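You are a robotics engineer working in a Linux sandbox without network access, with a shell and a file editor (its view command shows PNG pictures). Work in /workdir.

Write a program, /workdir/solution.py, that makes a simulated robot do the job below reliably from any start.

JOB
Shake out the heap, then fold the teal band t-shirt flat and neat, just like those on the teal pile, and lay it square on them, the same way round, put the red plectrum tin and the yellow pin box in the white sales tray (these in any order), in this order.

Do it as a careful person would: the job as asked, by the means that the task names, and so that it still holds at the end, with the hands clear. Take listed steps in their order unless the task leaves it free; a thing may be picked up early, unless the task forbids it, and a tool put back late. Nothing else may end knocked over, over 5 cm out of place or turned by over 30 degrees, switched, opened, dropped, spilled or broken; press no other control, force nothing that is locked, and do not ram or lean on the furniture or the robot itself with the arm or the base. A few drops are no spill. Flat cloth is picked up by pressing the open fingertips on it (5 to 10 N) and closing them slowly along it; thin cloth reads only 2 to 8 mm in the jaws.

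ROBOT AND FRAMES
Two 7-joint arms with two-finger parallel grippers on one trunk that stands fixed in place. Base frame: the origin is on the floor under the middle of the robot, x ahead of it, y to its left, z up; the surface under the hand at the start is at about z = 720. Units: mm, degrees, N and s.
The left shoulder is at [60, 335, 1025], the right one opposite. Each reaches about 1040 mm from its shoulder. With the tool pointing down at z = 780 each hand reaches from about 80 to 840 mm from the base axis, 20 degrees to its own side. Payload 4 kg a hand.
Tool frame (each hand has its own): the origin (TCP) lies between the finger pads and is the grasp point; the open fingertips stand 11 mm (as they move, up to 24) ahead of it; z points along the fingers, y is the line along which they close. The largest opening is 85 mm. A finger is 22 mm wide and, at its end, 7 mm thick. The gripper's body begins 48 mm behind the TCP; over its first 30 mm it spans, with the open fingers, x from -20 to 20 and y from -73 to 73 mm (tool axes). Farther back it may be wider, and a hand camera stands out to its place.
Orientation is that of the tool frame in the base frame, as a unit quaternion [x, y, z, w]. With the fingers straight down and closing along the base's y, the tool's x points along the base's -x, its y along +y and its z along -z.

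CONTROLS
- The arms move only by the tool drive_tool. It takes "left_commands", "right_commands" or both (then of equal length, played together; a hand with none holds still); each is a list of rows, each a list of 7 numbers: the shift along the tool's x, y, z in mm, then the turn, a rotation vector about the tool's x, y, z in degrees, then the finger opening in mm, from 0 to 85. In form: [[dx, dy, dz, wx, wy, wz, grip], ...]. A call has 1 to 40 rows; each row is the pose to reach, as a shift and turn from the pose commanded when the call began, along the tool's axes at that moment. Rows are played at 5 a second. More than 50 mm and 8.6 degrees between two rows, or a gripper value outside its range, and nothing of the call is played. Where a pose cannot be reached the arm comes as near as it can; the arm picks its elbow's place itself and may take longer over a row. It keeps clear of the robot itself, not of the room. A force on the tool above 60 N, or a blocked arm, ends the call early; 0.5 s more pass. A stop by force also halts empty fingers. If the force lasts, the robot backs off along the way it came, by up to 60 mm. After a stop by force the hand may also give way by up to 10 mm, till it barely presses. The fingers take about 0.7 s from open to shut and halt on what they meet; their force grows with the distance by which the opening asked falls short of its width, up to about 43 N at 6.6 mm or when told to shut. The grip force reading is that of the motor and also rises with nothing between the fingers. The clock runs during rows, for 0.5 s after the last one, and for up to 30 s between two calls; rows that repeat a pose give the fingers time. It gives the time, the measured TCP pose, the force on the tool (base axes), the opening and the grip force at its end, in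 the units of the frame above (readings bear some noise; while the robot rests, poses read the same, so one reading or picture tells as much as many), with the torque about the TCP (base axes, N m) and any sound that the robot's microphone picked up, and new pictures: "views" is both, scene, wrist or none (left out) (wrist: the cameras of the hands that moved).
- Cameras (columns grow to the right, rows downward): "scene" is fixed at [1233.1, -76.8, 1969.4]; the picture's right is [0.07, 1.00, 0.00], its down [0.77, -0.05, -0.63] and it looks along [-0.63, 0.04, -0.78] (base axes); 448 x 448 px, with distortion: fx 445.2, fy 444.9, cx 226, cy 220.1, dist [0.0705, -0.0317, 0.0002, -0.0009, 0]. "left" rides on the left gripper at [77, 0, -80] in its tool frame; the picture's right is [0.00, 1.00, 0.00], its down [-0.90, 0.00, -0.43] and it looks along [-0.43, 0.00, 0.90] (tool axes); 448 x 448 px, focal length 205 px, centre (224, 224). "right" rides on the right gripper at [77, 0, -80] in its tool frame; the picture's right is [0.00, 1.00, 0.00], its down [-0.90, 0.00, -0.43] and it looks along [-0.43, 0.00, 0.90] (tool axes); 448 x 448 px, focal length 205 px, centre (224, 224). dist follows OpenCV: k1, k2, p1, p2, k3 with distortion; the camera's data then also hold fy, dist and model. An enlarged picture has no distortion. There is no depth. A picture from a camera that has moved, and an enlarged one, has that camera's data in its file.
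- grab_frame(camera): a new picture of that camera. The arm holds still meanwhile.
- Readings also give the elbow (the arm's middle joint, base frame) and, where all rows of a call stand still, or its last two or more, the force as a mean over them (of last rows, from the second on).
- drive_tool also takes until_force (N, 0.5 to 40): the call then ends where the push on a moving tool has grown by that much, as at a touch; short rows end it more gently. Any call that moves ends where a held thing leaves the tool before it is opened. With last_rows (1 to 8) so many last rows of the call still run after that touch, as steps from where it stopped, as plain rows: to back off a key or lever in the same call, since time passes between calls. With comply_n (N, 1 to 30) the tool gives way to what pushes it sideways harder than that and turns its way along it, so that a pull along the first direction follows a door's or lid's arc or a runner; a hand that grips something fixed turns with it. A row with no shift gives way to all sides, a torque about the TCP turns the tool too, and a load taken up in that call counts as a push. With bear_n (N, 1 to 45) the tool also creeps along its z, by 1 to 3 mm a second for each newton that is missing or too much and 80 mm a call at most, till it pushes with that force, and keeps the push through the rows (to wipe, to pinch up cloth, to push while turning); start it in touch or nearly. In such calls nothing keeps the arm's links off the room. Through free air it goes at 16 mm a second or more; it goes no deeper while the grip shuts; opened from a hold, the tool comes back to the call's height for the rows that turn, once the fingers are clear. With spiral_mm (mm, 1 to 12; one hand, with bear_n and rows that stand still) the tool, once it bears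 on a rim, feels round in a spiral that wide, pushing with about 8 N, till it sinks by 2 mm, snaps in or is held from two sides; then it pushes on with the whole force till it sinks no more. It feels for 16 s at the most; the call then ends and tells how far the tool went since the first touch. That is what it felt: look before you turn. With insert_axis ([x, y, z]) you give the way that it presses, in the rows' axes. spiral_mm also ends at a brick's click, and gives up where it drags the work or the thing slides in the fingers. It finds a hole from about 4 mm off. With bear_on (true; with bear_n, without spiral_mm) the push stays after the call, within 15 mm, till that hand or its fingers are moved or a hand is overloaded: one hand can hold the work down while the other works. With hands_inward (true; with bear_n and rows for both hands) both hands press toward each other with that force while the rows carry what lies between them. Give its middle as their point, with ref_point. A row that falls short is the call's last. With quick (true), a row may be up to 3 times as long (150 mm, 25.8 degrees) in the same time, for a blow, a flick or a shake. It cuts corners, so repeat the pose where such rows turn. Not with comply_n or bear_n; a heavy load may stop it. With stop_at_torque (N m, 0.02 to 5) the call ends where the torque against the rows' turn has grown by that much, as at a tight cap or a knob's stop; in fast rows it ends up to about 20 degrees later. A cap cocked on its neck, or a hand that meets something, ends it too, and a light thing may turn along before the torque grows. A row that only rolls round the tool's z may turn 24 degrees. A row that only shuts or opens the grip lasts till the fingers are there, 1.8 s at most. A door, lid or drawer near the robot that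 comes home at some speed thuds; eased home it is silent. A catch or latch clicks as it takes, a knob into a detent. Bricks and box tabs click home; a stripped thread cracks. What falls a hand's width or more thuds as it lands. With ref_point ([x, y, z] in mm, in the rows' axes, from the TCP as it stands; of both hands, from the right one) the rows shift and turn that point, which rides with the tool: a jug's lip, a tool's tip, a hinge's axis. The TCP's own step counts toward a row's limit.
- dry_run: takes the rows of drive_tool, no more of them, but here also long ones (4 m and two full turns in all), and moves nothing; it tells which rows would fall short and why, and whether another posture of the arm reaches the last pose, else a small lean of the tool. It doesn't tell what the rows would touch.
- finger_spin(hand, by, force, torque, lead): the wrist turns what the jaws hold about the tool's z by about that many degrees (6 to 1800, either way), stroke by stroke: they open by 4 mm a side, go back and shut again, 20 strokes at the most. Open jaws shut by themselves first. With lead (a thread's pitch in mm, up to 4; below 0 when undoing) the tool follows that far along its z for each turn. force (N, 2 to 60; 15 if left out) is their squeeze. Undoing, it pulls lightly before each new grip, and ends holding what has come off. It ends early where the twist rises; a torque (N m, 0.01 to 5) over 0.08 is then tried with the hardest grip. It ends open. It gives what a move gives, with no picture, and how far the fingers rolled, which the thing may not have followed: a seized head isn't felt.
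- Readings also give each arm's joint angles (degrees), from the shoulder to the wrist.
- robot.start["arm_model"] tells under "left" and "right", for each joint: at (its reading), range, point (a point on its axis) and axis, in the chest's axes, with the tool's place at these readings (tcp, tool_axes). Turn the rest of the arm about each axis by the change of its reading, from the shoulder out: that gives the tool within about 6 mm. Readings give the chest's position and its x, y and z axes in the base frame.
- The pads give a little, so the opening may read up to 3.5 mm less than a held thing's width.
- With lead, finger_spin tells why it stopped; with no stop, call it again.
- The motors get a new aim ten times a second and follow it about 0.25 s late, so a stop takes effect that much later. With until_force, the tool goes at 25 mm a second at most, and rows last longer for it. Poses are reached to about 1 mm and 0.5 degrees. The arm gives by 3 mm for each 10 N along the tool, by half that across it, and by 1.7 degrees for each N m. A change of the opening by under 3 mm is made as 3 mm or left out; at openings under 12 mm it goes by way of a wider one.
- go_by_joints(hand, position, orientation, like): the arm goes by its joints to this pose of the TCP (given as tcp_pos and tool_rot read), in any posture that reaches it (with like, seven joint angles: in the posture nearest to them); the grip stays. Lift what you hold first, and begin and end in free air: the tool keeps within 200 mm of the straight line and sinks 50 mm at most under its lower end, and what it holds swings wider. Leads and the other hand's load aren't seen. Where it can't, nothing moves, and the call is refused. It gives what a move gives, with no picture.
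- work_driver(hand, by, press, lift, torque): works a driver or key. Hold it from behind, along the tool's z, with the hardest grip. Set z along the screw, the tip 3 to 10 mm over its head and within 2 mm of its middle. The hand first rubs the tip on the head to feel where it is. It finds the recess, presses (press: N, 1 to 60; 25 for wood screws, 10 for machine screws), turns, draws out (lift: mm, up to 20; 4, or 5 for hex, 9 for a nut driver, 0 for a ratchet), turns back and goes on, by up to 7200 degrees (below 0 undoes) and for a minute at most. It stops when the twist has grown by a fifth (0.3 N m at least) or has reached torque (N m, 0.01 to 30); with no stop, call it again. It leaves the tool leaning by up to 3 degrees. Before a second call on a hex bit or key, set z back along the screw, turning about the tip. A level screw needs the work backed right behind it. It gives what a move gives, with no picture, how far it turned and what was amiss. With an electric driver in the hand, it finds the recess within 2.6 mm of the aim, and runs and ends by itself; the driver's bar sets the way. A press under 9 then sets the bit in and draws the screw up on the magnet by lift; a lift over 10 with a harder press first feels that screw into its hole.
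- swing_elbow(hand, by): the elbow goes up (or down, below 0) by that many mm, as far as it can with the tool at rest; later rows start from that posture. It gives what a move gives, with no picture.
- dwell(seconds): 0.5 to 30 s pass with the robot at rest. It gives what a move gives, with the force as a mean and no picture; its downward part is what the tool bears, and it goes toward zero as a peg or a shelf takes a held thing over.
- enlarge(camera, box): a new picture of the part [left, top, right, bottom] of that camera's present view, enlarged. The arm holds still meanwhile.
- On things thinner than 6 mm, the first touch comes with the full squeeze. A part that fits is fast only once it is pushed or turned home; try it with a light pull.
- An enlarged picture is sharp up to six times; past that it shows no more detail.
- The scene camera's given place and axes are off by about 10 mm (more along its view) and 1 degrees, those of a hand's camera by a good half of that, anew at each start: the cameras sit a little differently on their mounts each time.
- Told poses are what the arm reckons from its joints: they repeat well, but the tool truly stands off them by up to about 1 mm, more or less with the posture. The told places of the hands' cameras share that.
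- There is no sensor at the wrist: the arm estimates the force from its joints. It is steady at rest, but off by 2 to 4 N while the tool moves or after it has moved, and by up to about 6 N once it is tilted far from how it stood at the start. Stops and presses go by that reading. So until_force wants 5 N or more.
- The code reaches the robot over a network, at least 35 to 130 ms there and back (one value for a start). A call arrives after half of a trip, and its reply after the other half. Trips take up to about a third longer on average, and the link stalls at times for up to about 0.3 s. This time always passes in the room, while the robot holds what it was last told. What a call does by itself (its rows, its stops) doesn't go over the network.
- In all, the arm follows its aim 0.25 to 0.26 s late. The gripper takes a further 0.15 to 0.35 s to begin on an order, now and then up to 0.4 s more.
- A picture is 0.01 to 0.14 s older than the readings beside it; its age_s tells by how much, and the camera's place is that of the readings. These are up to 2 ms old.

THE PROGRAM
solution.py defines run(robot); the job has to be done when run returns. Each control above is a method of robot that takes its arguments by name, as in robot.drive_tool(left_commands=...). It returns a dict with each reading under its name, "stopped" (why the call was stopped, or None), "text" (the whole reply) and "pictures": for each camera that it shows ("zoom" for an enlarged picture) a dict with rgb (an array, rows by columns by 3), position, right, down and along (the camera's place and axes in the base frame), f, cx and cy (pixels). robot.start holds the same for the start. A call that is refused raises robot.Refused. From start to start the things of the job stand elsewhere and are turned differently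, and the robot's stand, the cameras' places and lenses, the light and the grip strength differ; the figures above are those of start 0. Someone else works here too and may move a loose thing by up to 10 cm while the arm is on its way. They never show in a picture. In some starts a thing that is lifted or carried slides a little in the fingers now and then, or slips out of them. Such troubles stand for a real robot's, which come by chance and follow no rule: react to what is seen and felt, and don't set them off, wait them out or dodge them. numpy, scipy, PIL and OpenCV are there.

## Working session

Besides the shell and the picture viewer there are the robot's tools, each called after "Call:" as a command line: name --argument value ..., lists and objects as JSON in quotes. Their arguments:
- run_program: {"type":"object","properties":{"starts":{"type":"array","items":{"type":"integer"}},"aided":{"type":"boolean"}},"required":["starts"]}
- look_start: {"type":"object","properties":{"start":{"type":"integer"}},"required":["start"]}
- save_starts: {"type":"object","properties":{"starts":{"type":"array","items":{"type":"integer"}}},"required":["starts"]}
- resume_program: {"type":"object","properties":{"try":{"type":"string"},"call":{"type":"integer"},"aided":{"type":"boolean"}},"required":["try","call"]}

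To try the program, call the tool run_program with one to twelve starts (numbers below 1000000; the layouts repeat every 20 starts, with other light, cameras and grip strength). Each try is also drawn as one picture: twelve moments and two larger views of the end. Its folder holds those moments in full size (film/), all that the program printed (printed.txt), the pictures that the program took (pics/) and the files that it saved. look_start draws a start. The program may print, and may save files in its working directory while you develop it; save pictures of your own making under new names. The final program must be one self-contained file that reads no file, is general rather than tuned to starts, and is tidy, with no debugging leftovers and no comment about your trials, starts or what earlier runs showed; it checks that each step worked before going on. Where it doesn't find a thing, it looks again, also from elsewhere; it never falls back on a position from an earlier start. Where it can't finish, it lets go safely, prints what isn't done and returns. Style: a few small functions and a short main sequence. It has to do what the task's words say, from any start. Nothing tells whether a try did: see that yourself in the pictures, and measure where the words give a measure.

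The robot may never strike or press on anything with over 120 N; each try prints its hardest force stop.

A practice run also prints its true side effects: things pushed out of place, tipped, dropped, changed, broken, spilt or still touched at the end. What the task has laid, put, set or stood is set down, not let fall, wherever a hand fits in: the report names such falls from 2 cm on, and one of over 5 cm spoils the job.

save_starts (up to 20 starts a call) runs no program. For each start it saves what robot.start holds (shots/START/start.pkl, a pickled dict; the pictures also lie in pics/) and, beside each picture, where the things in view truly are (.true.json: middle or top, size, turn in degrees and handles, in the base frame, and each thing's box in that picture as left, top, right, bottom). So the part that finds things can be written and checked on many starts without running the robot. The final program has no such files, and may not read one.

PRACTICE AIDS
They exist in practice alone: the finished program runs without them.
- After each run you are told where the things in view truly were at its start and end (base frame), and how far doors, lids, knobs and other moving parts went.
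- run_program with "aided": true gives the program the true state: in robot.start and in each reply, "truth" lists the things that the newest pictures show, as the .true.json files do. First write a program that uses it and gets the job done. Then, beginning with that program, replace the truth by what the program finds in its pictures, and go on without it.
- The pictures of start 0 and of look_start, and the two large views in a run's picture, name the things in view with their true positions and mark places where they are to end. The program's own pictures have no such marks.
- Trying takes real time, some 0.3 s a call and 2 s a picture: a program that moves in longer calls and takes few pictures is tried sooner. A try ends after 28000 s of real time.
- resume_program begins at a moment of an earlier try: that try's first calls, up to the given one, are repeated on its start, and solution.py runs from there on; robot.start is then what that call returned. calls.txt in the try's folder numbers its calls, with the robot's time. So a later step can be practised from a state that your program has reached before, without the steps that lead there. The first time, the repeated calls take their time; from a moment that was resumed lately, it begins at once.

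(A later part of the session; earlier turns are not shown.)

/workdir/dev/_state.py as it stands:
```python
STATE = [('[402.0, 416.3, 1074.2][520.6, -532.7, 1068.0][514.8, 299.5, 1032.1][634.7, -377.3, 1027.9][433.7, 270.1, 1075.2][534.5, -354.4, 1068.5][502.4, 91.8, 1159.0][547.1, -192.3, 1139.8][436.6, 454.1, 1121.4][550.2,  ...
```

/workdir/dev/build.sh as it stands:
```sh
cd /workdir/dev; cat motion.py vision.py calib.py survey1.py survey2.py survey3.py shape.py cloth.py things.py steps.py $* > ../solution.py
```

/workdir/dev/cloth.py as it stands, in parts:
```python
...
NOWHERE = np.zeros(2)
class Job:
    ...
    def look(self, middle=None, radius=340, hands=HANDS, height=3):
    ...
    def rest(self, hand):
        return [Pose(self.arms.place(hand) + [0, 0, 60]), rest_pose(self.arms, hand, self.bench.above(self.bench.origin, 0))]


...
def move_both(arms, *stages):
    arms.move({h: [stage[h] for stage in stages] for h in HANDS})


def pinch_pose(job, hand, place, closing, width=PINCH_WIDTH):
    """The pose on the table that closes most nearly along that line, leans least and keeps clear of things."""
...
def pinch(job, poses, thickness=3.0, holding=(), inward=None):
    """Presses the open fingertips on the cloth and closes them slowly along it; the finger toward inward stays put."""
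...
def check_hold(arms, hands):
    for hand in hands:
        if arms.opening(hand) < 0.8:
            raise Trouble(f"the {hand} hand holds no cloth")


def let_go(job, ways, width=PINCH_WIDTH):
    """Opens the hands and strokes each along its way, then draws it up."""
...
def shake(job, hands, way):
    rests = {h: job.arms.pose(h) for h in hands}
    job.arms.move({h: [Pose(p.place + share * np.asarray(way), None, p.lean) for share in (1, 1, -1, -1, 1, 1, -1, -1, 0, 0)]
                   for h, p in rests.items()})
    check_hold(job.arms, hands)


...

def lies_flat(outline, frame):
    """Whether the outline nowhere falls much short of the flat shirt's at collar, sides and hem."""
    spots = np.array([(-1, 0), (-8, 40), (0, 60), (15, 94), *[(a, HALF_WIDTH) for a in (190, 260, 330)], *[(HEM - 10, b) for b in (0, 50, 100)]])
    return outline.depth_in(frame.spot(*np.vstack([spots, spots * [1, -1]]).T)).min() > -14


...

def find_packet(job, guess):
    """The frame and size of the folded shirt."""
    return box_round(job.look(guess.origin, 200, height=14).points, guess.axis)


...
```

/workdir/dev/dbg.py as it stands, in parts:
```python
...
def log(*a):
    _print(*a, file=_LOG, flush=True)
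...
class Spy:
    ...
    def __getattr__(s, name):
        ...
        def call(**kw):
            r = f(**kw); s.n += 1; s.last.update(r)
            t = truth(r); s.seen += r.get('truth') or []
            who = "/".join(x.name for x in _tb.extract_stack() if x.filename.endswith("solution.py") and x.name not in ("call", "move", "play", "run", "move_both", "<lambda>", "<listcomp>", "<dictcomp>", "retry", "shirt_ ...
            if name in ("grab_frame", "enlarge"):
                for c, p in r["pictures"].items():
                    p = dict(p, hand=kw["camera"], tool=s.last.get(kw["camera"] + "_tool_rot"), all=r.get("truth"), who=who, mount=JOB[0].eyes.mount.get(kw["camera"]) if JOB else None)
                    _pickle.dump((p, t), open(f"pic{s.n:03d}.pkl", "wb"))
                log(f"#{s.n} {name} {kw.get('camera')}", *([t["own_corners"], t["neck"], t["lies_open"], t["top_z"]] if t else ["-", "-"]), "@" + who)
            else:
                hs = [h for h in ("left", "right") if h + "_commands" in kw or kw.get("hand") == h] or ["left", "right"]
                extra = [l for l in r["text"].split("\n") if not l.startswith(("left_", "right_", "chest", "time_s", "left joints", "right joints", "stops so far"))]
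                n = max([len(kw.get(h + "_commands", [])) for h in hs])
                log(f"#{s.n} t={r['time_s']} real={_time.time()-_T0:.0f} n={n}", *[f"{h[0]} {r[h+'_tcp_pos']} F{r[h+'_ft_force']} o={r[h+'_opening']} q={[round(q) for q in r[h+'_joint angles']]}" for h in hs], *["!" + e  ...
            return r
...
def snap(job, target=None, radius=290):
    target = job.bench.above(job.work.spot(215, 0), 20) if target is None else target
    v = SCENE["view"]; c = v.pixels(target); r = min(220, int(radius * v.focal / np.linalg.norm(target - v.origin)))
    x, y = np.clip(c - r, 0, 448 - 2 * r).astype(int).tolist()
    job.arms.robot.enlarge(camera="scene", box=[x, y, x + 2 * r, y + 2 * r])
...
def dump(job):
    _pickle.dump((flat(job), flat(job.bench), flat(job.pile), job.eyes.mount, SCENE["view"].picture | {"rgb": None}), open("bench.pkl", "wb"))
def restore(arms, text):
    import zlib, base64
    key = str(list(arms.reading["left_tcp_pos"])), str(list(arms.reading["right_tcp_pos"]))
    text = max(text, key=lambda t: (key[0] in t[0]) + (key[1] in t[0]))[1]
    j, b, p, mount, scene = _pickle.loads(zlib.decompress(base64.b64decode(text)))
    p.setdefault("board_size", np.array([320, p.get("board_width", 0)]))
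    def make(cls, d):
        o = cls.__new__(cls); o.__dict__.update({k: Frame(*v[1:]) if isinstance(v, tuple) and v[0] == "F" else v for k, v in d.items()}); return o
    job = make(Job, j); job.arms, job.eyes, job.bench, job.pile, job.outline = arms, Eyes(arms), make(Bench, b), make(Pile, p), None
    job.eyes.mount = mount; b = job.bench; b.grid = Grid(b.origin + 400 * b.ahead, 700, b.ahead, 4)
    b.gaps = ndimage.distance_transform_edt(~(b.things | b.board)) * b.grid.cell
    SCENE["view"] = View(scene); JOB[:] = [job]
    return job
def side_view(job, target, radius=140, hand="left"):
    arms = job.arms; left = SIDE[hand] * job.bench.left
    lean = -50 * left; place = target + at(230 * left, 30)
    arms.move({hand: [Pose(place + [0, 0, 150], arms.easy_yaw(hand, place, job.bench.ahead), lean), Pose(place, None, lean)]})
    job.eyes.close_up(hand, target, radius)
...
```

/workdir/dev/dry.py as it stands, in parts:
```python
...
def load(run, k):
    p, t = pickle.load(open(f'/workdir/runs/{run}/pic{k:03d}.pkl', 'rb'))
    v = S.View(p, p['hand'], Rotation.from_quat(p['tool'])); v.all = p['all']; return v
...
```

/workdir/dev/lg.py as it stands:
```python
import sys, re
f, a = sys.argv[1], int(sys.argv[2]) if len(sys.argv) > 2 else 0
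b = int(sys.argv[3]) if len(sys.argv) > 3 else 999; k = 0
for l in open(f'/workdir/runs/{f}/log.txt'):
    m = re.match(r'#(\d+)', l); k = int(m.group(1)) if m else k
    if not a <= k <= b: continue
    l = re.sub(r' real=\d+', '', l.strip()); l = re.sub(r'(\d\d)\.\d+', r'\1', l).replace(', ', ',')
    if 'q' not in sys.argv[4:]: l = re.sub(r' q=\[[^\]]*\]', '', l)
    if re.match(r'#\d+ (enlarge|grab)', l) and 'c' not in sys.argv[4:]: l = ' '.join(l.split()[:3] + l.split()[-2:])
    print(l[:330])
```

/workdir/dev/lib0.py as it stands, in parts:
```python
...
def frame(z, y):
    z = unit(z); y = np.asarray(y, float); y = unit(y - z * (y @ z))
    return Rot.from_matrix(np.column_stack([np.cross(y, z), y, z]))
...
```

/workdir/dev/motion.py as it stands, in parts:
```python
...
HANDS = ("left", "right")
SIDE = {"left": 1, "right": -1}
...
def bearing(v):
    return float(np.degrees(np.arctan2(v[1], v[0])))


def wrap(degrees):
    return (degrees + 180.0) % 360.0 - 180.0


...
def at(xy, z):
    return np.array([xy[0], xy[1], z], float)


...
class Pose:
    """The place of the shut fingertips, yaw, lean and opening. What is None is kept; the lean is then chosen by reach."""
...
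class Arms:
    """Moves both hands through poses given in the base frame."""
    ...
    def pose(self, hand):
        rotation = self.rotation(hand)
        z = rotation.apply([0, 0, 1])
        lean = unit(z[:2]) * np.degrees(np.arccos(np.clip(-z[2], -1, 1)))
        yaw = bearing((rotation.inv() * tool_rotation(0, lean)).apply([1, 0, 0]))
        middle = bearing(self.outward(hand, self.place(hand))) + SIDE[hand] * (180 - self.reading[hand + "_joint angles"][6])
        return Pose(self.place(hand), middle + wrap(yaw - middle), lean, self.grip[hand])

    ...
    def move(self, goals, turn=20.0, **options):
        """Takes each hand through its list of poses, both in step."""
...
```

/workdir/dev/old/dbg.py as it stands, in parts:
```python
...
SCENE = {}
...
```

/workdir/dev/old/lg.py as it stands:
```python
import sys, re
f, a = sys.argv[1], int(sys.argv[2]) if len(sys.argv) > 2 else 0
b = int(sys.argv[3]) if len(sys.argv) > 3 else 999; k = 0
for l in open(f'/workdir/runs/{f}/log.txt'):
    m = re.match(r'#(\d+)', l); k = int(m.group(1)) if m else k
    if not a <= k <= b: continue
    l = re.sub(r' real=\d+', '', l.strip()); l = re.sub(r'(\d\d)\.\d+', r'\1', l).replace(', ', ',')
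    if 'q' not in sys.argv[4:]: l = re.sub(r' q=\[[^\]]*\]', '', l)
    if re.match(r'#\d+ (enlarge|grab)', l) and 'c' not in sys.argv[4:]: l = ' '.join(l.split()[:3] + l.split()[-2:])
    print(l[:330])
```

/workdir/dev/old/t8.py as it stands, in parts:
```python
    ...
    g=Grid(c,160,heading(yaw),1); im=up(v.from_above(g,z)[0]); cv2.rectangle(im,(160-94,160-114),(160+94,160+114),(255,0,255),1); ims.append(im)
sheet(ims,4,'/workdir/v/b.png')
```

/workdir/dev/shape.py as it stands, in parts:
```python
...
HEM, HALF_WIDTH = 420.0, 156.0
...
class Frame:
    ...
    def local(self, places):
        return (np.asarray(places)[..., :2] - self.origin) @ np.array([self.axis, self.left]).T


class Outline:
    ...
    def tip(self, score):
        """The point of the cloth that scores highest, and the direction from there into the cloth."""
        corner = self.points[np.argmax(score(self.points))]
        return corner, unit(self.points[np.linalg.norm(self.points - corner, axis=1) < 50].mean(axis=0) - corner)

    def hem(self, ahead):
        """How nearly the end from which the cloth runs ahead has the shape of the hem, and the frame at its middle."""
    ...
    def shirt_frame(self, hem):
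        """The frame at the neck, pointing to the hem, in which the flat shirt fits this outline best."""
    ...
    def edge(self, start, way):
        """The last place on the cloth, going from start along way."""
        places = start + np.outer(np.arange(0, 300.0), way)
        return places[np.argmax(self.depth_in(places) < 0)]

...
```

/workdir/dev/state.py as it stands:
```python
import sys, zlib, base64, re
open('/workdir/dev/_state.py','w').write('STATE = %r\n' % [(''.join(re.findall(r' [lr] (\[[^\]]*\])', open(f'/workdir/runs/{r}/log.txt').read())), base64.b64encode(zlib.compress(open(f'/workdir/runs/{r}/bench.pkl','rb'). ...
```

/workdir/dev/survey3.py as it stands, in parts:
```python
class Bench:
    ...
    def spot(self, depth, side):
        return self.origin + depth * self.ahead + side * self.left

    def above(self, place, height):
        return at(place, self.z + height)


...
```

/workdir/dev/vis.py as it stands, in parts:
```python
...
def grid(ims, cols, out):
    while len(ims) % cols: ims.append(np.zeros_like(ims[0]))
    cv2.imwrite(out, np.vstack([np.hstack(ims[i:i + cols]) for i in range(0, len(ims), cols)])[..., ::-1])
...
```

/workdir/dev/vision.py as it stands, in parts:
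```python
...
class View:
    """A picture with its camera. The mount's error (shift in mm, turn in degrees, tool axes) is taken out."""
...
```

View /workdir/runs/024_start0/film.png

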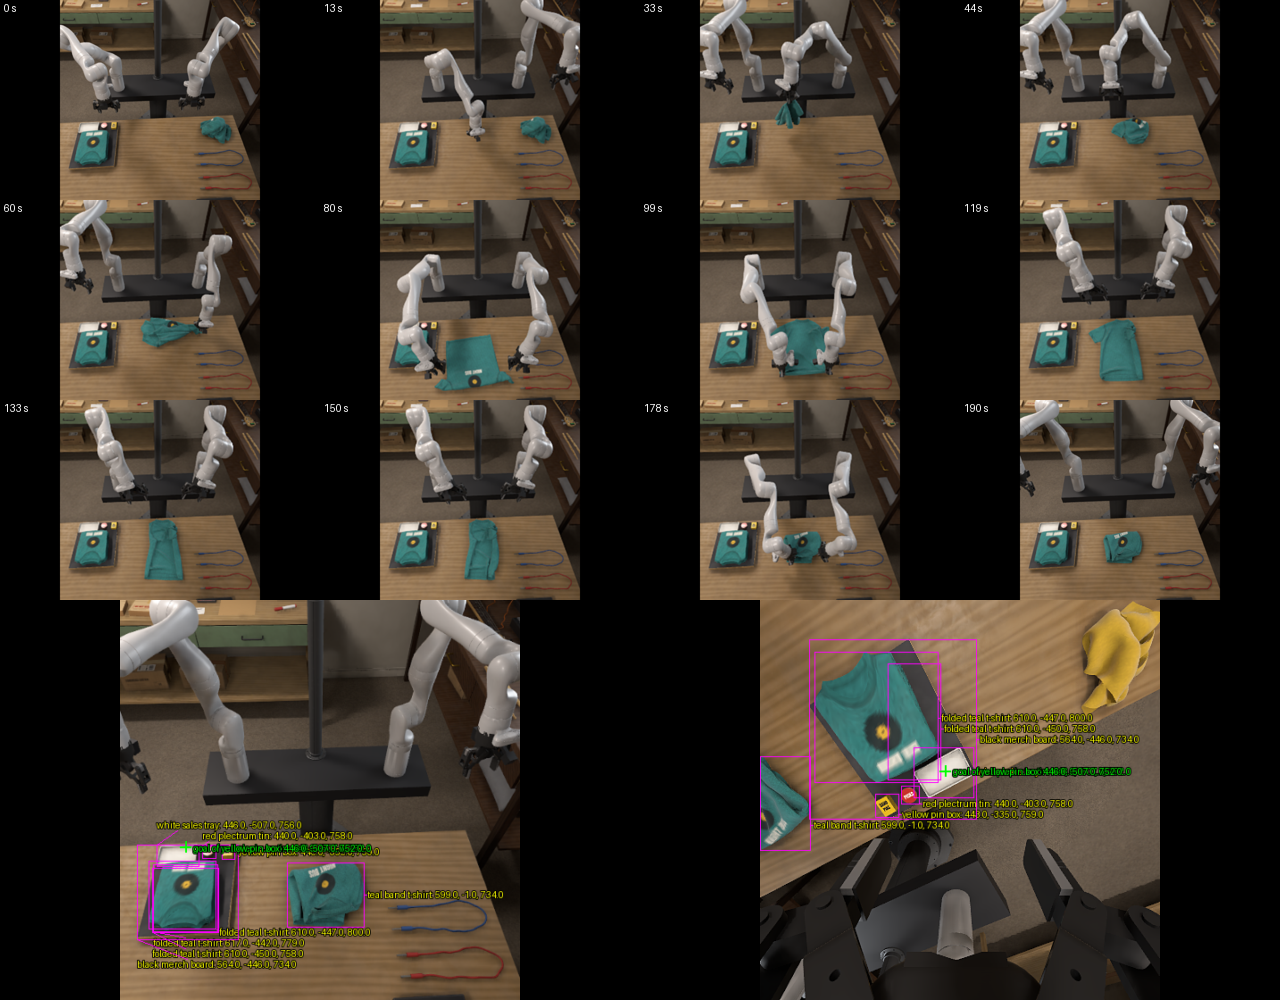

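```bash
cd /workdir; python - <<'E'
p='dev/dbg.py'; s=open(p).read()
s=s.replace('''    key = str(list(arms.reading["left_tcp_pos"])), str(list(arms.reading["right_tcp_pos"]))
    text = max(text, key=lambda t: (key[0] in t[0]) + (key[1] in t[0]))[1]
''','')
s=s.replace("    SCENE[\"view\"] = View(scene); JOB[:] = [job]\n","    SCENE[\"view\"] = View(scene); JOB[:] = [job]; dump(job)\n")
open(p,'w').write(s)
open('dev/state.py','w').write('''import sys, zlib, base64
open('/workdir/dev/_state.py','w').write('STATE = %r\\n' % base64.b64encode(zlib.compress(open(f'/workdir/runs/{sys.argv[1]}/bench.pkl','rb').read())).decode())
''')
E
cat > dev/e2.py <<'E'
def lay_from_hem(job, hem):
    arms, bench, poses = job.arms, job.bench, {}
    for hand in HANDS:
        corner, _ = job.outline.tip(lambda points: hem.local(points) @ [-1, SIDE[hand]] - 1000 * (hem.local(points)[:, 0] > 120))
        place = job.outline.edge(corner + 60 * hem.axis - 18 * SIDE[hand] * hem.left, -hem.axis) + 10 * hem.axis
        poses[hand] = pinch_pose(job, hand, place, hem.axis)
    pinch(job, poses, inward={h: hem.axis for h in HANDS})
    line = arms.place("left")[:2] - arms.place("right")[:2]
    half, turn = np.linalg.norm(line) / 2 + 3, wrap(bearing(job.work.left) - bearing(line))
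    def both(along, height, step=60):
        return {h: Pose(bench.above(job.work.spot(along, SIDE[h] * half), height), poses[h].yaw + turn, step=step) for h in HANDS}
    move_both(arms, {h: Pose(arms.place(h) + at(60 * hem.axis, 120), step=50) for h in HANDS}, both(120, 480))
    snap(job, bench.above(job.work.spot(120, 0), 240), 300)
    shake(job, HANDS, [0, 0, 30])
    snap(job, bench.above(job.work.spot(120, 0), 240), 300)
    move_both(arms, both(-20, 460, 30), *[both(-20, 460)] * 3, both(-10, 425, 30), both(300, 125), both(365, 80, 25))
    check_hold(arms, HANDS)
    snap(job)
    arms.move({h: [Pose(grip=70), Pose(), Pose(), Pose(), Pose(arms.place(h) + [0, 0, 60])] for h in HANDS})
def run(robot):
    robot = Spy(robot); job = restore(Arms(robot), STATE)
    outline = job.look(); lay_from_hem(job, outline.hem(job.bench.ahead)[1])
    o = job.look(); lies_flat(o, o.shirt_frame(o.hem(-job.bench.ahead)[1]))
E
python dev/state.py 022_start0; sh dev/build.sh dbg.py _state.py e2.py
```

```text
(no output)
```

Call:
resume_program --try "runs/022_start0" --call 46 --aided true

```text
start 0: the program ran to its end; ended at 110 s after 16 calls; force stops 0; side effects: none; picture: runs/026_start0/film.png
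truly, at the start (base frame, mm): teal band t-shirt middle [496.0, 383.0, 751.0], its own corners (two of the hem, then the upper outer ends) [[521.0, 320.0, 722.0], [497.0, 374.0, 721.0], [577.0, 446.0, 721.0], [444.0, 307.0, 721.0]], the middle of its top edge [472.0, 482.0, 722.0], 20% lying open; red plectrum tin middle [440.0, -403.0, 758.0], turned -90.0 degrees; tray top [446.0, -507.0, 752.0], turned -90.0 degrees; yellow pin box middle [443.0, -335.0, 759.0], turned -90.0 degrees; folded teal t-shirt middle [610.0, -447.0, 800.0], turned -90.0 degrees; folded teal t-shirt middle [617.0, -441.0, 779.0], turned -89.0 degrees; folded teal t-shirt middle [610.0, -450.0, 758.0], turned -92.0 degrees; black merch board middle [564.0, -446.0, 734.0], turned -90.0 degrees; white sales tray middle [446.0, -507.0, 756.0], turned -90.0 degrees; blue lead plug middle [670.0, 247.0, 727.0], turned -178.0 degrees; blue lead plug middle [740.0, 247.0, 727.0], turned -1.0 degrees; blue jack lead middle [706.0, 400.0, 724.0]; red lead plug middle [820.0, 247.0, 727.0], turned -1.0 degrees
truly, at the end (base frame, mm): teal band t-shirt middle [583.0, -5.0, 725.0], its own corners (two of the hem, then the upper outer ends) [[718.0, 157.0, 736.0], [761.0, -138.0, 737.0], [490.0, -240.0, 731.0], [467.0, 226.0, 731.0]], the middle of its top edge [389.0, -21.0, 726.0], 89% lying open; red plectrum tin middle [440.0, -403.0, 758.0], turned -90.0 degrees; tray top [446.0, -507.0, 752.0], turned -90.0 degrees; yellow pin box middle [443.0, -335.0, 759.0], turned -90.0 degrees; blue lead plug middle [670.0, 247.0, 727.0], turned -178.0 degrees
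truly, parts that move: tester test button slides from 0 (shut) to 3 (open) mm: -0 at the start, -0 to -0 on the way, -0 at the end
```

```bash
cd /workdir; cat > dev/show.py <<'E'
"""show.py RUN [cols] [size] [first]: scene snaps as they are, left pictures from above."""
import sys, re, pickle, numpy as np, cv2, os
sys.path.insert(0, '/workdir/dev'); import vis
runs = sys.argv[1].split(','); cols, size, first = [int(a) for a in sys.argv[2:5]] + [4, 400, 0][len(sys.argv[2:5]):]; ims = []
pat = sys.argv[5] if len(sys.argv) > 5 else ''
for run in runs:
  mine = []
  for l in open(f'/workdir/runs/{run}/log.txt'):
    m = re.match(r'#(\d+) enlarge (\w+)', l)
    if not m or not re.search(pat, l.split('@')[-1]): continue
    k, cam = int(m.group(1)), m.group(2); raw = cam == 'scene' or 'side_view' in l
    if cam == 'right' and not raw and 'find' not in l or cam == 'right' and 'find_packet' in l: continue
    p, t = pickle.load(open(f'/workdir/runs/{run}/pic{k:03d}.pkl', 'rb'))
    if raw or not t: im = cv2.resize(p['rgb'], (size, size), interpolation=cv2.INTER_AREA)
    else:
        c = t['centre']; half = 280 if t['lies_open'] > 0.42 else 170; cell = 2 * half / size
        im = cv2.resize(vis.top(p, c, half, cell, c[2]), (size, size))
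        for j, q in enumerate(t['own_corners'] + [t['neck']]):
            px = (int((c[1] + half - q[1]) / cell), int((c[0] + half - q[0]) / cell)); cv2.circle(im, px, 2, (255, 0, 255), -1)
        cv2.line(im, (5, size - 6), (5 + int(50 / cell), size - 6), (255, 255, 255), 1)
    cv2.putText(im, f"{run} #{k} top {t['top_z'] if t else ''}", (3, 12), 0, .4, (255, 255, 0), 1); mine.append(im)
  ims += mine[first:]
if os.path.exists('/workdir/v/b.png'): os.remove('/workdir/v/b.png')
vis.grid(ims, cols, '/workdir/v/b.png')
E
python dev/show.py 026_start0 4 400 1
```

```text
(no output)
```

View /workdir/v/b.png

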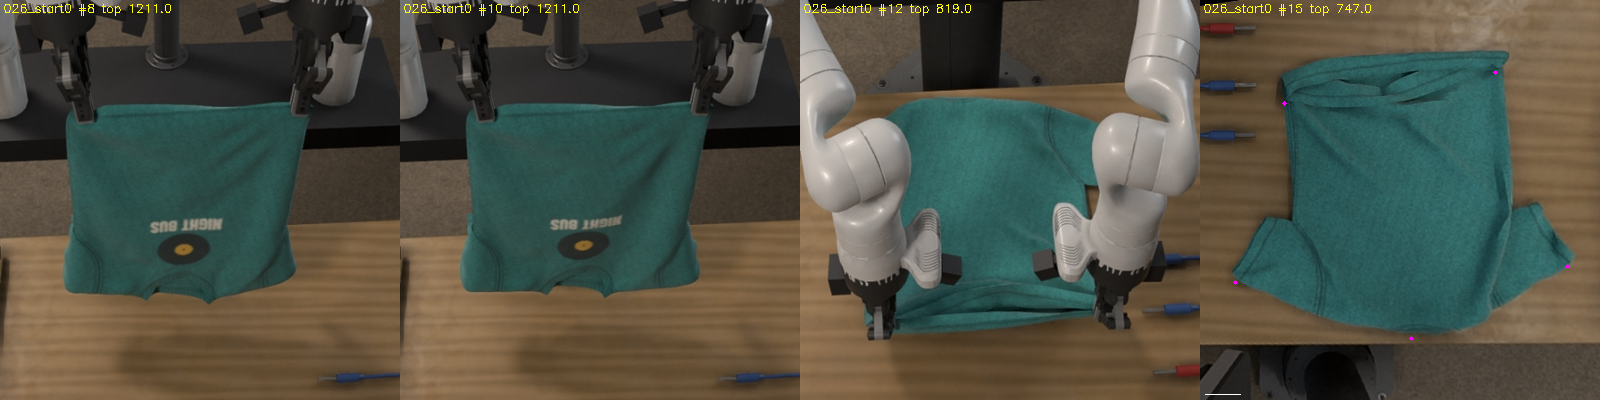

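```bash
cd /workdir; python - <<'E'
p='dev/cloth.py'; s=open(p).read()
a=s.index("def lay_from_hem"); b=s.index("def lies_flat")
s=s[:a]+'''def lay_from_hem(job, hem):
    """Lifts the shirt by the corners of its hem, shakes it and lays it out on its other face, collar first."""
    arms, bench, poses = job.arms, job.bench, {}
    for hand in HANDS:
        corner, _ = job.outline.tip(lambda points: hem.local(points) @ [-1, SIDE[hand]] - 1000 * (hem.local(points)[:, 0] > 120))
        poses[hand] = pinch_pose(job, hand, corner + 12 * hem.axis - 16 * SIDE[hand] * hem.left, hem.left)
    pinch(job, poses)
    line = arms.place("left")[:2] - arms.place("right")[:2]
    half, turn = np.linalg.norm(line) / 2 + 3, wrap(bearing(job.work.left) - bearing(line))

    def both(along, height, step=60):
        return {h: Pose(bench.above(job.work.spot(along, SIDE[h] * half), height), poses[h].yaw + turn, step=step) for h in HANDS}

    move_both(arms, {h: Pose(arms.place(h) + at(60 * hem.axis, 120), step=50) for h in HANDS}, both(120, 480))
    shake(job, HANDS, [0, 0, 30])
    move_both(arms, both(-45, 470, 30), *[both(-45, 470)] * 3, both(-35, 435, 30), both(304, 62), both(362, 14, 25))
    check_hold(arms, HANDS)
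    let_go(job, {h: NOWHERE for h in HANDS})


def wipe_hem(job, frame, start):
    """Strokes the turned-back hem out flat with the spread fingertips."""
    goals = {}
    for hand in HANDS:
        end = pinch_pose(job, hand, frame.spot(HEM, 110 * SIDE[hand]), frame.left, 60)
        first = end.place - at((HEM - start) * frame.axis, 0)
        goals[hand] = [Pose(place + [0, 0, rise], end.yaw, end.lean, 60, step) for place, rise, step in
                       ((first, 60, 110), (first, 2, 30), (end.place, 2, 15), (end.place, 60, 30))]
    job.arms.move(goals)


'''+s[b:]
open(p,'w').write(s)
E
cat > dev/e2.py <<'E'
def run(robot):
    robot = Spy(robot); job = restore(Arms(robot), STATE)
    outline = job.look(); lay_from_hem(job, outline.hem(job.bench.ahead)[1])
    o = job.look(); f = o.shirt_frame(o.hem(-job.bench.ahead)[1]); lies_flat(o, f)
    wipe_hem(job, f, 325)
    o = job.look(); f = o.shirt_frame(o.hem(-job.bench.ahead)[1]); lies_flat(o, f)
E
sh dev/build.sh dbg.py _state.py e2.py
```

```text
(no output)
```

Call:
resume_program --try "runs/022_start0" --call 46 --aided true

```text
start 0: the program ran to its end; ended at 114 s after 17 calls; force stops 0; side effects: none; picture: runs/027_start0/film.png
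truly, at the start (base frame, mm): teal band t-shirt middle [496.0, 383.0, 751.0], its own corners (two of the hem, then the upper outer ends) [[521.0, 320.0, 722.0], [497.0, 374.0, 721.0], [577.0, 446.0, 721.0], [444.0, 307.0, 721.0]], the middle of its top edge [472.0, 482.0, 722.0], 20% lying open; red plectrum tin middle [440.0, -403.0, 758.0], turned -90.0 degrees; tray top [446.0, -507.0, 752.0], turned -90.0 degrees; yellow pin box middle [443.0, -335.0, 759.0], turned -90.0 degrees; folded teal t-shirt middle [610.0, -447.0, 800.0], turned -90.0 degrees; folded teal t-shirt middle [617.0, -441.0, 779.0], turned -89.0 degrees; folded teal t-shirt middle [610.0, -450.0, 758.0], turned -92.0 degrees; black merch board middle [564.0, -446.0, 734.0], turned -90.0 degrees; white sales tray middle [446.0, -507.0, 756.0], turned -90.0 degrees; blue lead plug middle [670.0, 247.0, 727.0], turned -178.0 degrees; blue lead plug middle [740.0, 247.0, 727.0], turned -1.0 degrees; blue jack lead middle [706.0, 400.0, 724.0]; red lead plug middle [820.0, 247.0, 727.0], turned -1.0 degrees
truly, at the end (base frame, mm): teal band t-shirt middle [605.0, 9.0, 725.0], its own corners (two of the hem, then the upper outer ends) [[832.0, 145.0, 730.0], [816.0, -150.0, 730.0], [480.0, -207.0, 733.0], [513.0, 211.0, 728.0]], the middle of its top edge [403.0, 19.0, 722.0], 92% lying open; red plectrum tin middle [440.0, -403.0, 758.0], turned -90.0 degrees; tray top [446.0, -507.0, 752.0], turned -90.0 degrees; yellow pin box middle [443.0, -335.0, 759.0], turned -90.0 degrees; blue lead plug middle [670.0, 247.0, 727.0], turned -178.0 degrees
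truly, parts that move: tester test button slides from 0 (shut) to 3 (open) mm: -0 at the start, -0 to -0 on the way, -0 at the end
```

```bash
cd /workdir; python dev/show.py 027_start0 3 530 1; python dev/lg.py 027_start0 8 30 c | grep -v "enlarge right" | cut -c1-200
```

```text
#8 t=95 n=10 l [517,140,1216] F[-0.3,-1.2,-1.6] o=2.8 r [517,-132,1217] F[-0.1,0.9,-1.2] o=4.8 @lay_from_hem/shake
#9 t=100 n=24 l [763,135,757] F[-1.3,-2.0,0.0] o=2.8 r [759,-133,757] F[-1.2,-0.1,0.6] o=4.8 @lay_from_hem
#10 t=103 n=6 l [763,137,832] F[-0.1,0.2,-1.2] o=36 r [759,-135,832] F[-0.1,0.1,0.3] o=35 @lay_from_hem/let_go
#11 t=106 n=5 l [538,147,1140] F[-0.6,0.1,-0.2] o=85 r [533,-139,1140] F[1.0,-1.0,0.3] o=85 @look
#12 enlarge left [[755,142,728],[750,-135,729],[473,-204,732],[511,208,728]] [398,17,722] 0.82 755 @look
likeness 1.01 [-1.  0.]
flat False [404.  16.] -1.7 print False
#14 t=111 n=15 l [818,113,806] F[-0.7,0.2,-1.9] o=60 r [814,-105,807] F[-0.2,-1.1,-1.5] o=60 @wipe_hem
#15 t=113 n=5 l [538,145,1139] F[-1.3,0.3,-0.4] o=85 r [534,-140,1139] F[0.2,-0.4,-0.9] o=85 @look
#16 enlarge left [[832,145,730],[816,-150,730],[480,-207,733],[513,211,728]] [403,19,722] 0.92 755 @look
likeness 1.01 [-1.  0.]
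flat True [409.  17.] -2.1 print False
```

View /workdir/v/b.png

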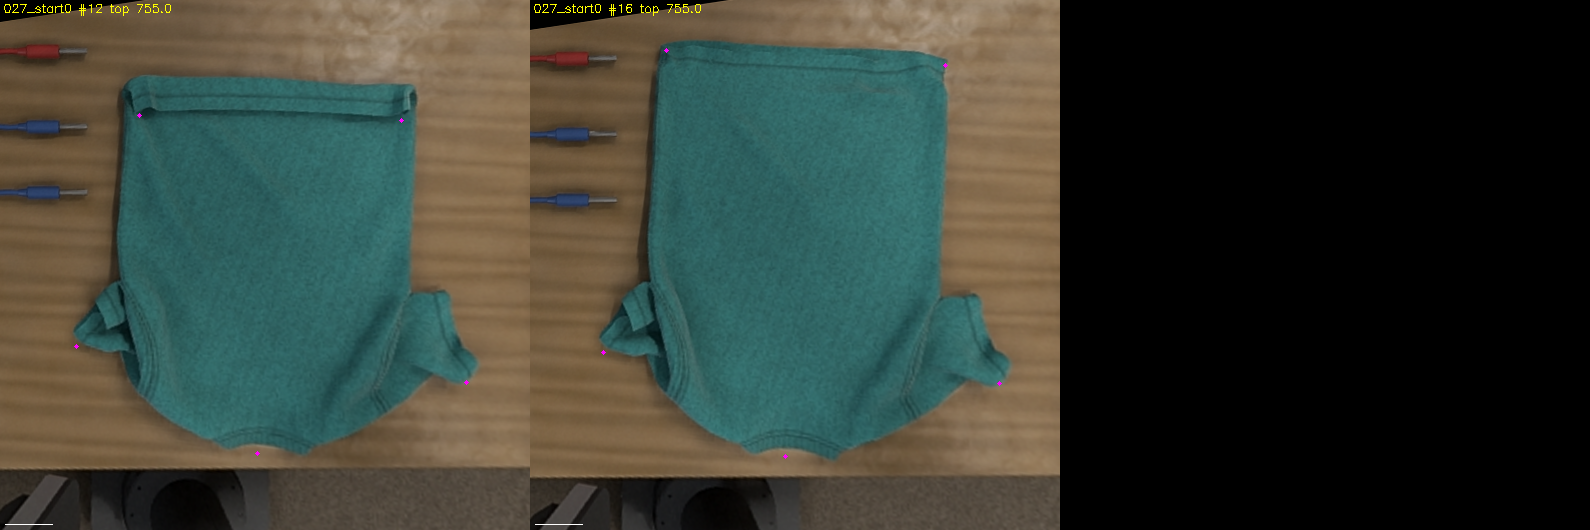

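```bash
cd /workdir; cat > dev/e3.py <<'E'
def fold_sleeves(job, frame, P):
    arms, outward = job.arms, {h: SIDE[h] * frame.left for h in HANDS}
    tips = {h: job.outline.tip(lambda points: frame.local(points) @ [0, SIDE[h]])[0] for h in HANDS}
    pinch(job, {h: pinch_pose(job, h, tips[h] - 14 * outward[h], outward[h]) for h in HANDS}, 6, inward={h: -outward[h] for h in HANDS})
    arms.move({h: [Pose(arms.place(h) + [0, 0, 15]), Pose(job.bench.above(frame.spot(95, SIDE[h] * 226), 25), step=15)] for h in HANDS})
    snap(job)
    for hand in HANDS:
        along, side, rise, over = P[hand]
        p = arms.pose(hand); target = job.bench.above(frame.spot(along, SIDE[hand] * (side - over)), 25); travel = target - p.place
        goals = [Pose(p.place + at(travel[:2] * (1 - np.cos(a)) / 2, rise * np.sin(a) + travel[2] * np.sin(a / 2)), p.yaw, p.lean, step=40) for a in np.linspace(0, np.pi, 9)[1:]]
        if over: goals.append(Pose(job.bench.above(frame.spot(along, SIDE[hand] * side), 25), p.yaw, p.lean, step=15))
        arms.move({hand: goals})
        let_go(job, {hand: -30 * outward[hand]}, 24)
        arms.move({hand: job.rest(hand)})
def run(robot):
    robot = Spy(robot); job = restore(Arms(robot), STATE)
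    o = job.look(); f = o.shirt_frame(o.hem(-job.bench.ahead)[1])
    fold_sleeves(job, f, PARAMS)
    job.look(); side_view(job, job.bench.above(f.spot(210, 0), 10), 230)
E
echo 'PARAMS = dict(left=(95, -22, 75, 0), right=(70, -22, 75, 0))' > dev/_p.py;  sh dev/build.sh dbg.py _state.py e3.py _p.py; cat runs/027_start0/calls.txt | tail -5
```

```text
59 106.6 s enlarge
60 111.4 s drive_tool
61 113.9 s drive_tool
62 114.0 s enlarge
63 114.1 s enlarge
```

Call:
resume_program --try "runs/027_start0" --call 63 --aided true

```text
start 0: the program ran to its end; ended at 146 s after 19 calls; force stops 0; side effects: none; picture: runs/028_start0/film.png
truly, at the start (base frame, mm): teal band t-shirt middle [496.0, 383.0, 751.0], its own corners (two of the hem, then the upper outer ends) [[521.0, 320.0, 722.0], [497.0, 374.0, 721.0], [577.0, 446.0, 721.0], [444.0, 307.0, 721.0]], the middle of its top edge [472.0, 482.0, 722.0], 20% lying open; red plectrum tin middle [440.0, -403.0, 758.0], turned -90.0 degrees; tray top [446.0, -507.0, 752.0], turned -90.0 degrees; yellow pin box middle [443.0, -335.0, 759.0], turned -90.0 degrees; folded teal t-shirt middle [610.0, -447.0, 800.0], turned -90.0 degrees; folded teal t-shirt middle [617.0, -441.0, 779.0], turned -89.0 degrees; folded teal t-shirt middle [610.0, -450.0, 758.0], turned -92.0 degrees; black merch board middle [564.0, -446.0, 734.0], turned -90.0 degrees; white sales tray middle [446.0, -507.0, 756.0], turned -90.0 degrees; blue lead plug middle [670.0, 247.0, 727.0], turned -178.0 degrees; blue lead plug middle [740.0, 247.0, 727.0], turned -1.0 degrees; blue jack lead middle [706.0, 400.0, 724.0]; red lead plug middle [820.0, 247.0, 727.0], turned -1.0 degrees
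truly, at the end (base frame, mm): teal band t-shirt middle [591.0, 16.0, 729.0], its own corners (two of the hem, then the upper outer ends) [[796.0, 135.0, 734.0], [811.0, -56.0, 732.0], [481.0, 55.0, 748.0], [502.0, -15.0, 738.0]], the middle of its top edge [405.0, 1.0, 722.0], 55% lying open; red plectrum tin middle [440.0, -403.0, 758.0], turned -90.0 degrees; tray top [446.0, -507.0, 752.0], turned -90.0 degrees; yellow pin box middle [443.0, -335.0, 759.0], turned -90.0 degrees; blue lead plug middle [670.0, 247.0, 727.0], turned -178.0 degrees; blue lead plug middle [740.0, 247.0, 727.0], turned -1.0 degrees; blue jack lead middle [706.0, 400.0, 724.0]; red lead plug middle [820.0, 247.0, 727.0], turned -1.0 degrees; red lead plug middle [880.0, 247.0, 727.0], turned -178.0 degrees; red jack lead middle [851.0, 398.0, 724.0]; tester test button middle [968.0, 260.0, 763.0], slid to -0.0 (shut 0.0, open 3.0); cable tester middle [990.0, 260.0, 740.0], turned -90.0 degrees
truly, parts that move: tester test button slides from 0 (shut) to 3 (open) mm: -0 at the start, -0 to -0 on the way, -0 at the end
```

```bash
cd /workdir; python dev/show.py 028_start0 3 530 1; python dev/lg.py 028_start0 3 30 c | grep -v "enlarge right" | cut -c1-170
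```

```text
likeness 1.01 [-1.  0.]
#4 t=118 n=5 l [525,201,750] F[0.2,0.6,-1.0] o=36 r [487,-195,749] F[-0.3,-0.1,-0.3] o=36 @fold_sleeves/pinch
#5 t=119 n=3 l [526,200,744] F[-3.5,0.8,9.8] o=36 r [487,-193,745] F[-1.0,-0.5,7.8] o=36 @fold_sleeves/pinch
#6 t=122 n=9 l [526,186,745] F[-0.9,2.9,9.6] o=4.0 r [488,-179,747] F[-1.9,-3.2,9.1] o=3.6 @fold_sleeves/pinch
#7 t=123 n=5 l [511,238,765] F[-0.9,-0.7,-0.2] o=4.0 r [495,-211,764] F[0.0,-1.4,-1.1] o=3.6 @fold_sleeves
#8 enlarge scene [[798,165,730],[809,-134,730],[489,-212,747],[502,239,752]] [413,9.0,722] 0.92 762 @fold_sleeves/snap
#9 t=126 n=12 l [503,-9.2,768] F[-1.4,-1.2,-0.2] o=4.0 @fold_sleeves
#10 t=129 n=8 l [501,-37,844] F[-1.3,0.0,0.0] o=24 @fold_sleeves/let_go
#11 t=131 n=6 l [437,454,1122] F[-1.0,0.1,0.4] o=85 @fold_sleeves
#12 t=134 n=12 r [480,37,767] F[-1.2,-1.5,0.0] o=3.6 @fold_sleeves
#13 t=137 n=8 r [481,67,843] F[-0.7,-0.5,-0.9] o=23 @fold_sleeves/let_go
#14 t=140 n=7 r [438,-541,1124] F[-0.7,-1.9,0.4] o=84 @fold_sleeves
#15 t=142 n=5 l [537,146,1140] F[0.0,-0.3,-1.3] o=85 r [535,-143,1143] F[-0.8,-0.6,0.9] o=84 @look
#16 enlarge left [[796,135,734],[811,-56,732],[481,55,748],[502,-15,738]] [405,1.0,722] 0.55 759 @look
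#18 t=146 n=7 l [623,258,776] F[0.2,-1.2,-1.3] o=85 @side_view
#19 enlarge left [[796,135,734],[811,-56,732],[481,55,748],[502,-15,738]] [405,1.0,722] 0.55 759 @side_view
```

View /workdir/v/b.png

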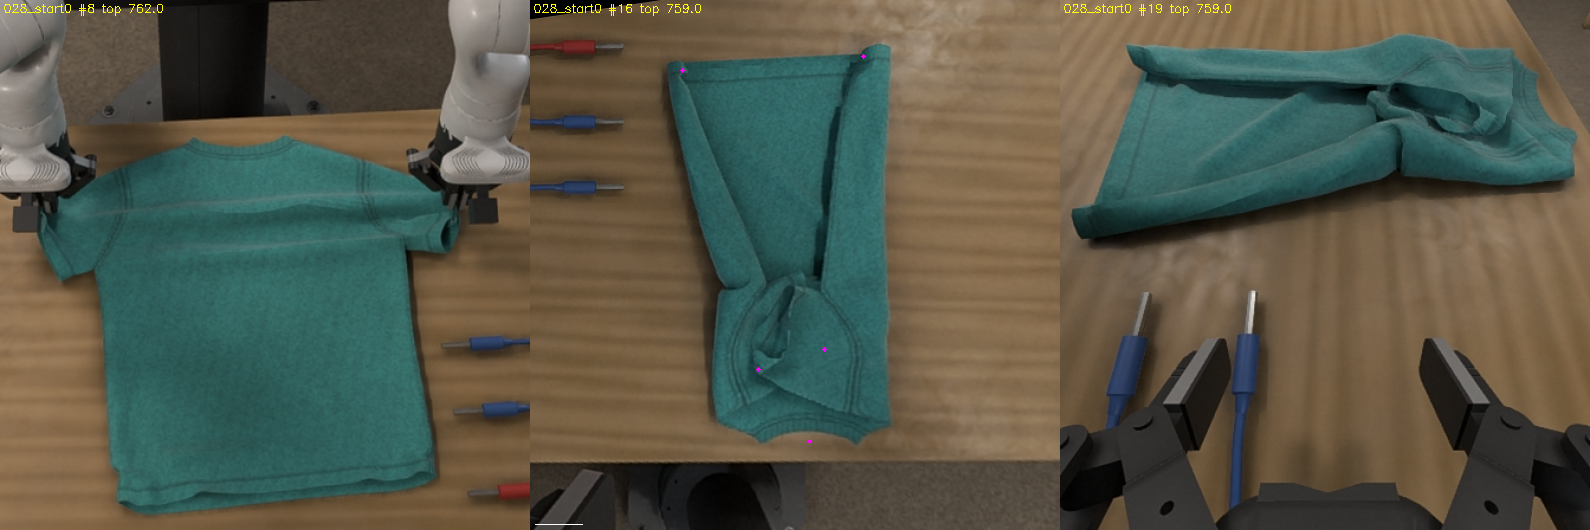

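```bash
cd /workdir; cat > dev/e3.py <<'E'
def fold_sleeves(job, frame, P):
    arms, outward = job.arms, {h: SIDE[h] * frame.left for h in HANDS}
    tips = {h: job.outline.tip(lambda points: frame.local(points) @ [0, SIDE[h]])[0] for h in HANDS}
    pinch(job, {h: pinch_pose(job, h, tips[h] - 14 * outward[h], outward[h]) for h in HANDS}, 6, inward={h: -outward[h] for h in HANDS})
    along = {h: frame.local(arms.place(h))[0] for h in HANDS}
    side = {h: 220 - 0.5 * max(0, along[h] - 85) for h in HANDS}
    log("sleeves", [frame.local(arms.place(h)).round() for h in HANDS], side)
    arms.move({h: [Pose(arms.place(h) + [0, 0, 15]), Pose(job.bench.above(frame.spot(along[h], SIDE[h] * side[h]), 20), step=15)] for h in HANDS})
    snap(job)
    for hand in HANDS:
        delta, line, rise = P[hand]
        p = arms.pose(hand); target = job.bench.above(frame.spot(along[hand] - delta, SIDE[hand] * (2 * line - side[hand])), 25); travel = target - p.place
        goals = [Pose(p.place + at(travel[:2] * (1 - np.cos(a)) / 2, rise * np.sin(a) + travel[2] * np.sin(a / 2)), p.yaw, p.lean, step=40) for a in np.linspace(0, np.pi, 9)[1:]]
        arms.move({hand: goals})
        let_go(job, {hand: -30 * outward[hand]}, 24)
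        arms.move({hand: job.rest(hand)})
def widths(job, f):
    a, b = f.local(job.outline.points).T
    log("widths", [(k, round(b[abs(a - k) < 6].max()), round(b[abs(a - k) < 6].min())) for k in (30, 100, 170, 250, 330, 400)])
def run(robot):
    robot = Spy(robot); job = restore(Arms(robot), STATE)
    o = job.look(); f = o.shirt_frame(o.hem(-job.bench.ahead)[1])
    fold_sleeves(job, f, PARAMS)
    job.look(height=10); widths(job, f)
E
echo 'PARAMS = dict(left=(20, 102, 75), right=(12, 102, 75))' > dev/_p.py;  sh dev/build.sh dbg.py _state.py e3.py _p.py
```

```text
(no output)
```

Call:
resume_program --try "runs/027_start0" --call 63 --aided true

```text
start 0: the program ran to its end; ended at 142 s after 17 calls; force stops 0; side effects: none; picture: runs/029_start0/film.png
truly, at the start (base frame, mm): teal band t-shirt middle [496.0, 383.0, 751.0], its own corners (two of the hem, then the upper outer ends) [[521.0, 320.0, 722.0], [497.0, 374.0, 721.0], [577.0, 446.0, 721.0], [444.0, 307.0, 721.0]], the middle of its top edge [472.0, 482.0, 722.0], 20% lying open; red plectrum tin middle [440.0, -403.0, 758.0], turned -90.0 degrees; tray top [446.0, -507.0, 752.0], turned -90.0 degrees; yellow pin box middle [443.0, -335.0, 759.0], turned -90.0 degrees; folded teal t-shirt middle [610.0, -447.0, 800.0], turned -90.0 degrees; folded teal t-shirt middle [617.0, -441.0, 779.0], turned -89.0 degrees; folded teal t-shirt middle [610.0, -450.0, 758.0], turned -92.0 degrees; black merch board middle [564.0, -446.0, 734.0], turned -90.0 degrees; white sales tray middle [446.0, -507.0, 756.0], turned -90.0 degrees; blue lead plug middle [670.0, 247.0, 727.0], turned -178.0 degrees; blue lead plug middle [740.0, 247.0, 727.0], turned -1.0 degrees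; blue jack lead middle [706.0, 400.0, 724.0]; red lead plug middle [820.0, 247.0, 727.0], turned -1.0 degrees
truly, at the end (base frame, mm): teal band t-shirt middle [599.0, 13.0, 727.0], its own corners (two of the hem, then the upper outer ends) [[816.0, 91.0, 726.0], [771.0, -145.0, 728.0], [490.0, 58.0, 744.0], [496.0, -13.0, 732.0]], the middle of its top edge [402.0, 12.0, 722.0], 58% lying open; red plectrum tin middle [440.0, -403.0, 758.0], turned -90.0 degrees; tray top [446.0, -507.0, 752.0], turned -90.0 degrees; yellow pin box middle [443.0, -335.0, 759.0], turned -90.0 degrees; blue lead plug middle [670.0, 247.0, 727.0], turned -178.0 degrees
```

```bash
cd /workdir; python dev/show.py 029_start0 2 530 1; grep -E "^(sleeves|widths)" runs/029_start0/log.txt
```

```text
sleeves [array([112., 172.]), array([  85., -197.])] {'left': np.float64(206.6241438598198), 'right': np.float64(219.76150608022442)}
widths [(30, 98, -93), (100, 100, -91), (170, 100, -87), (250, 102, -86), (330, 110, -130), (400, 110, -102)]
```

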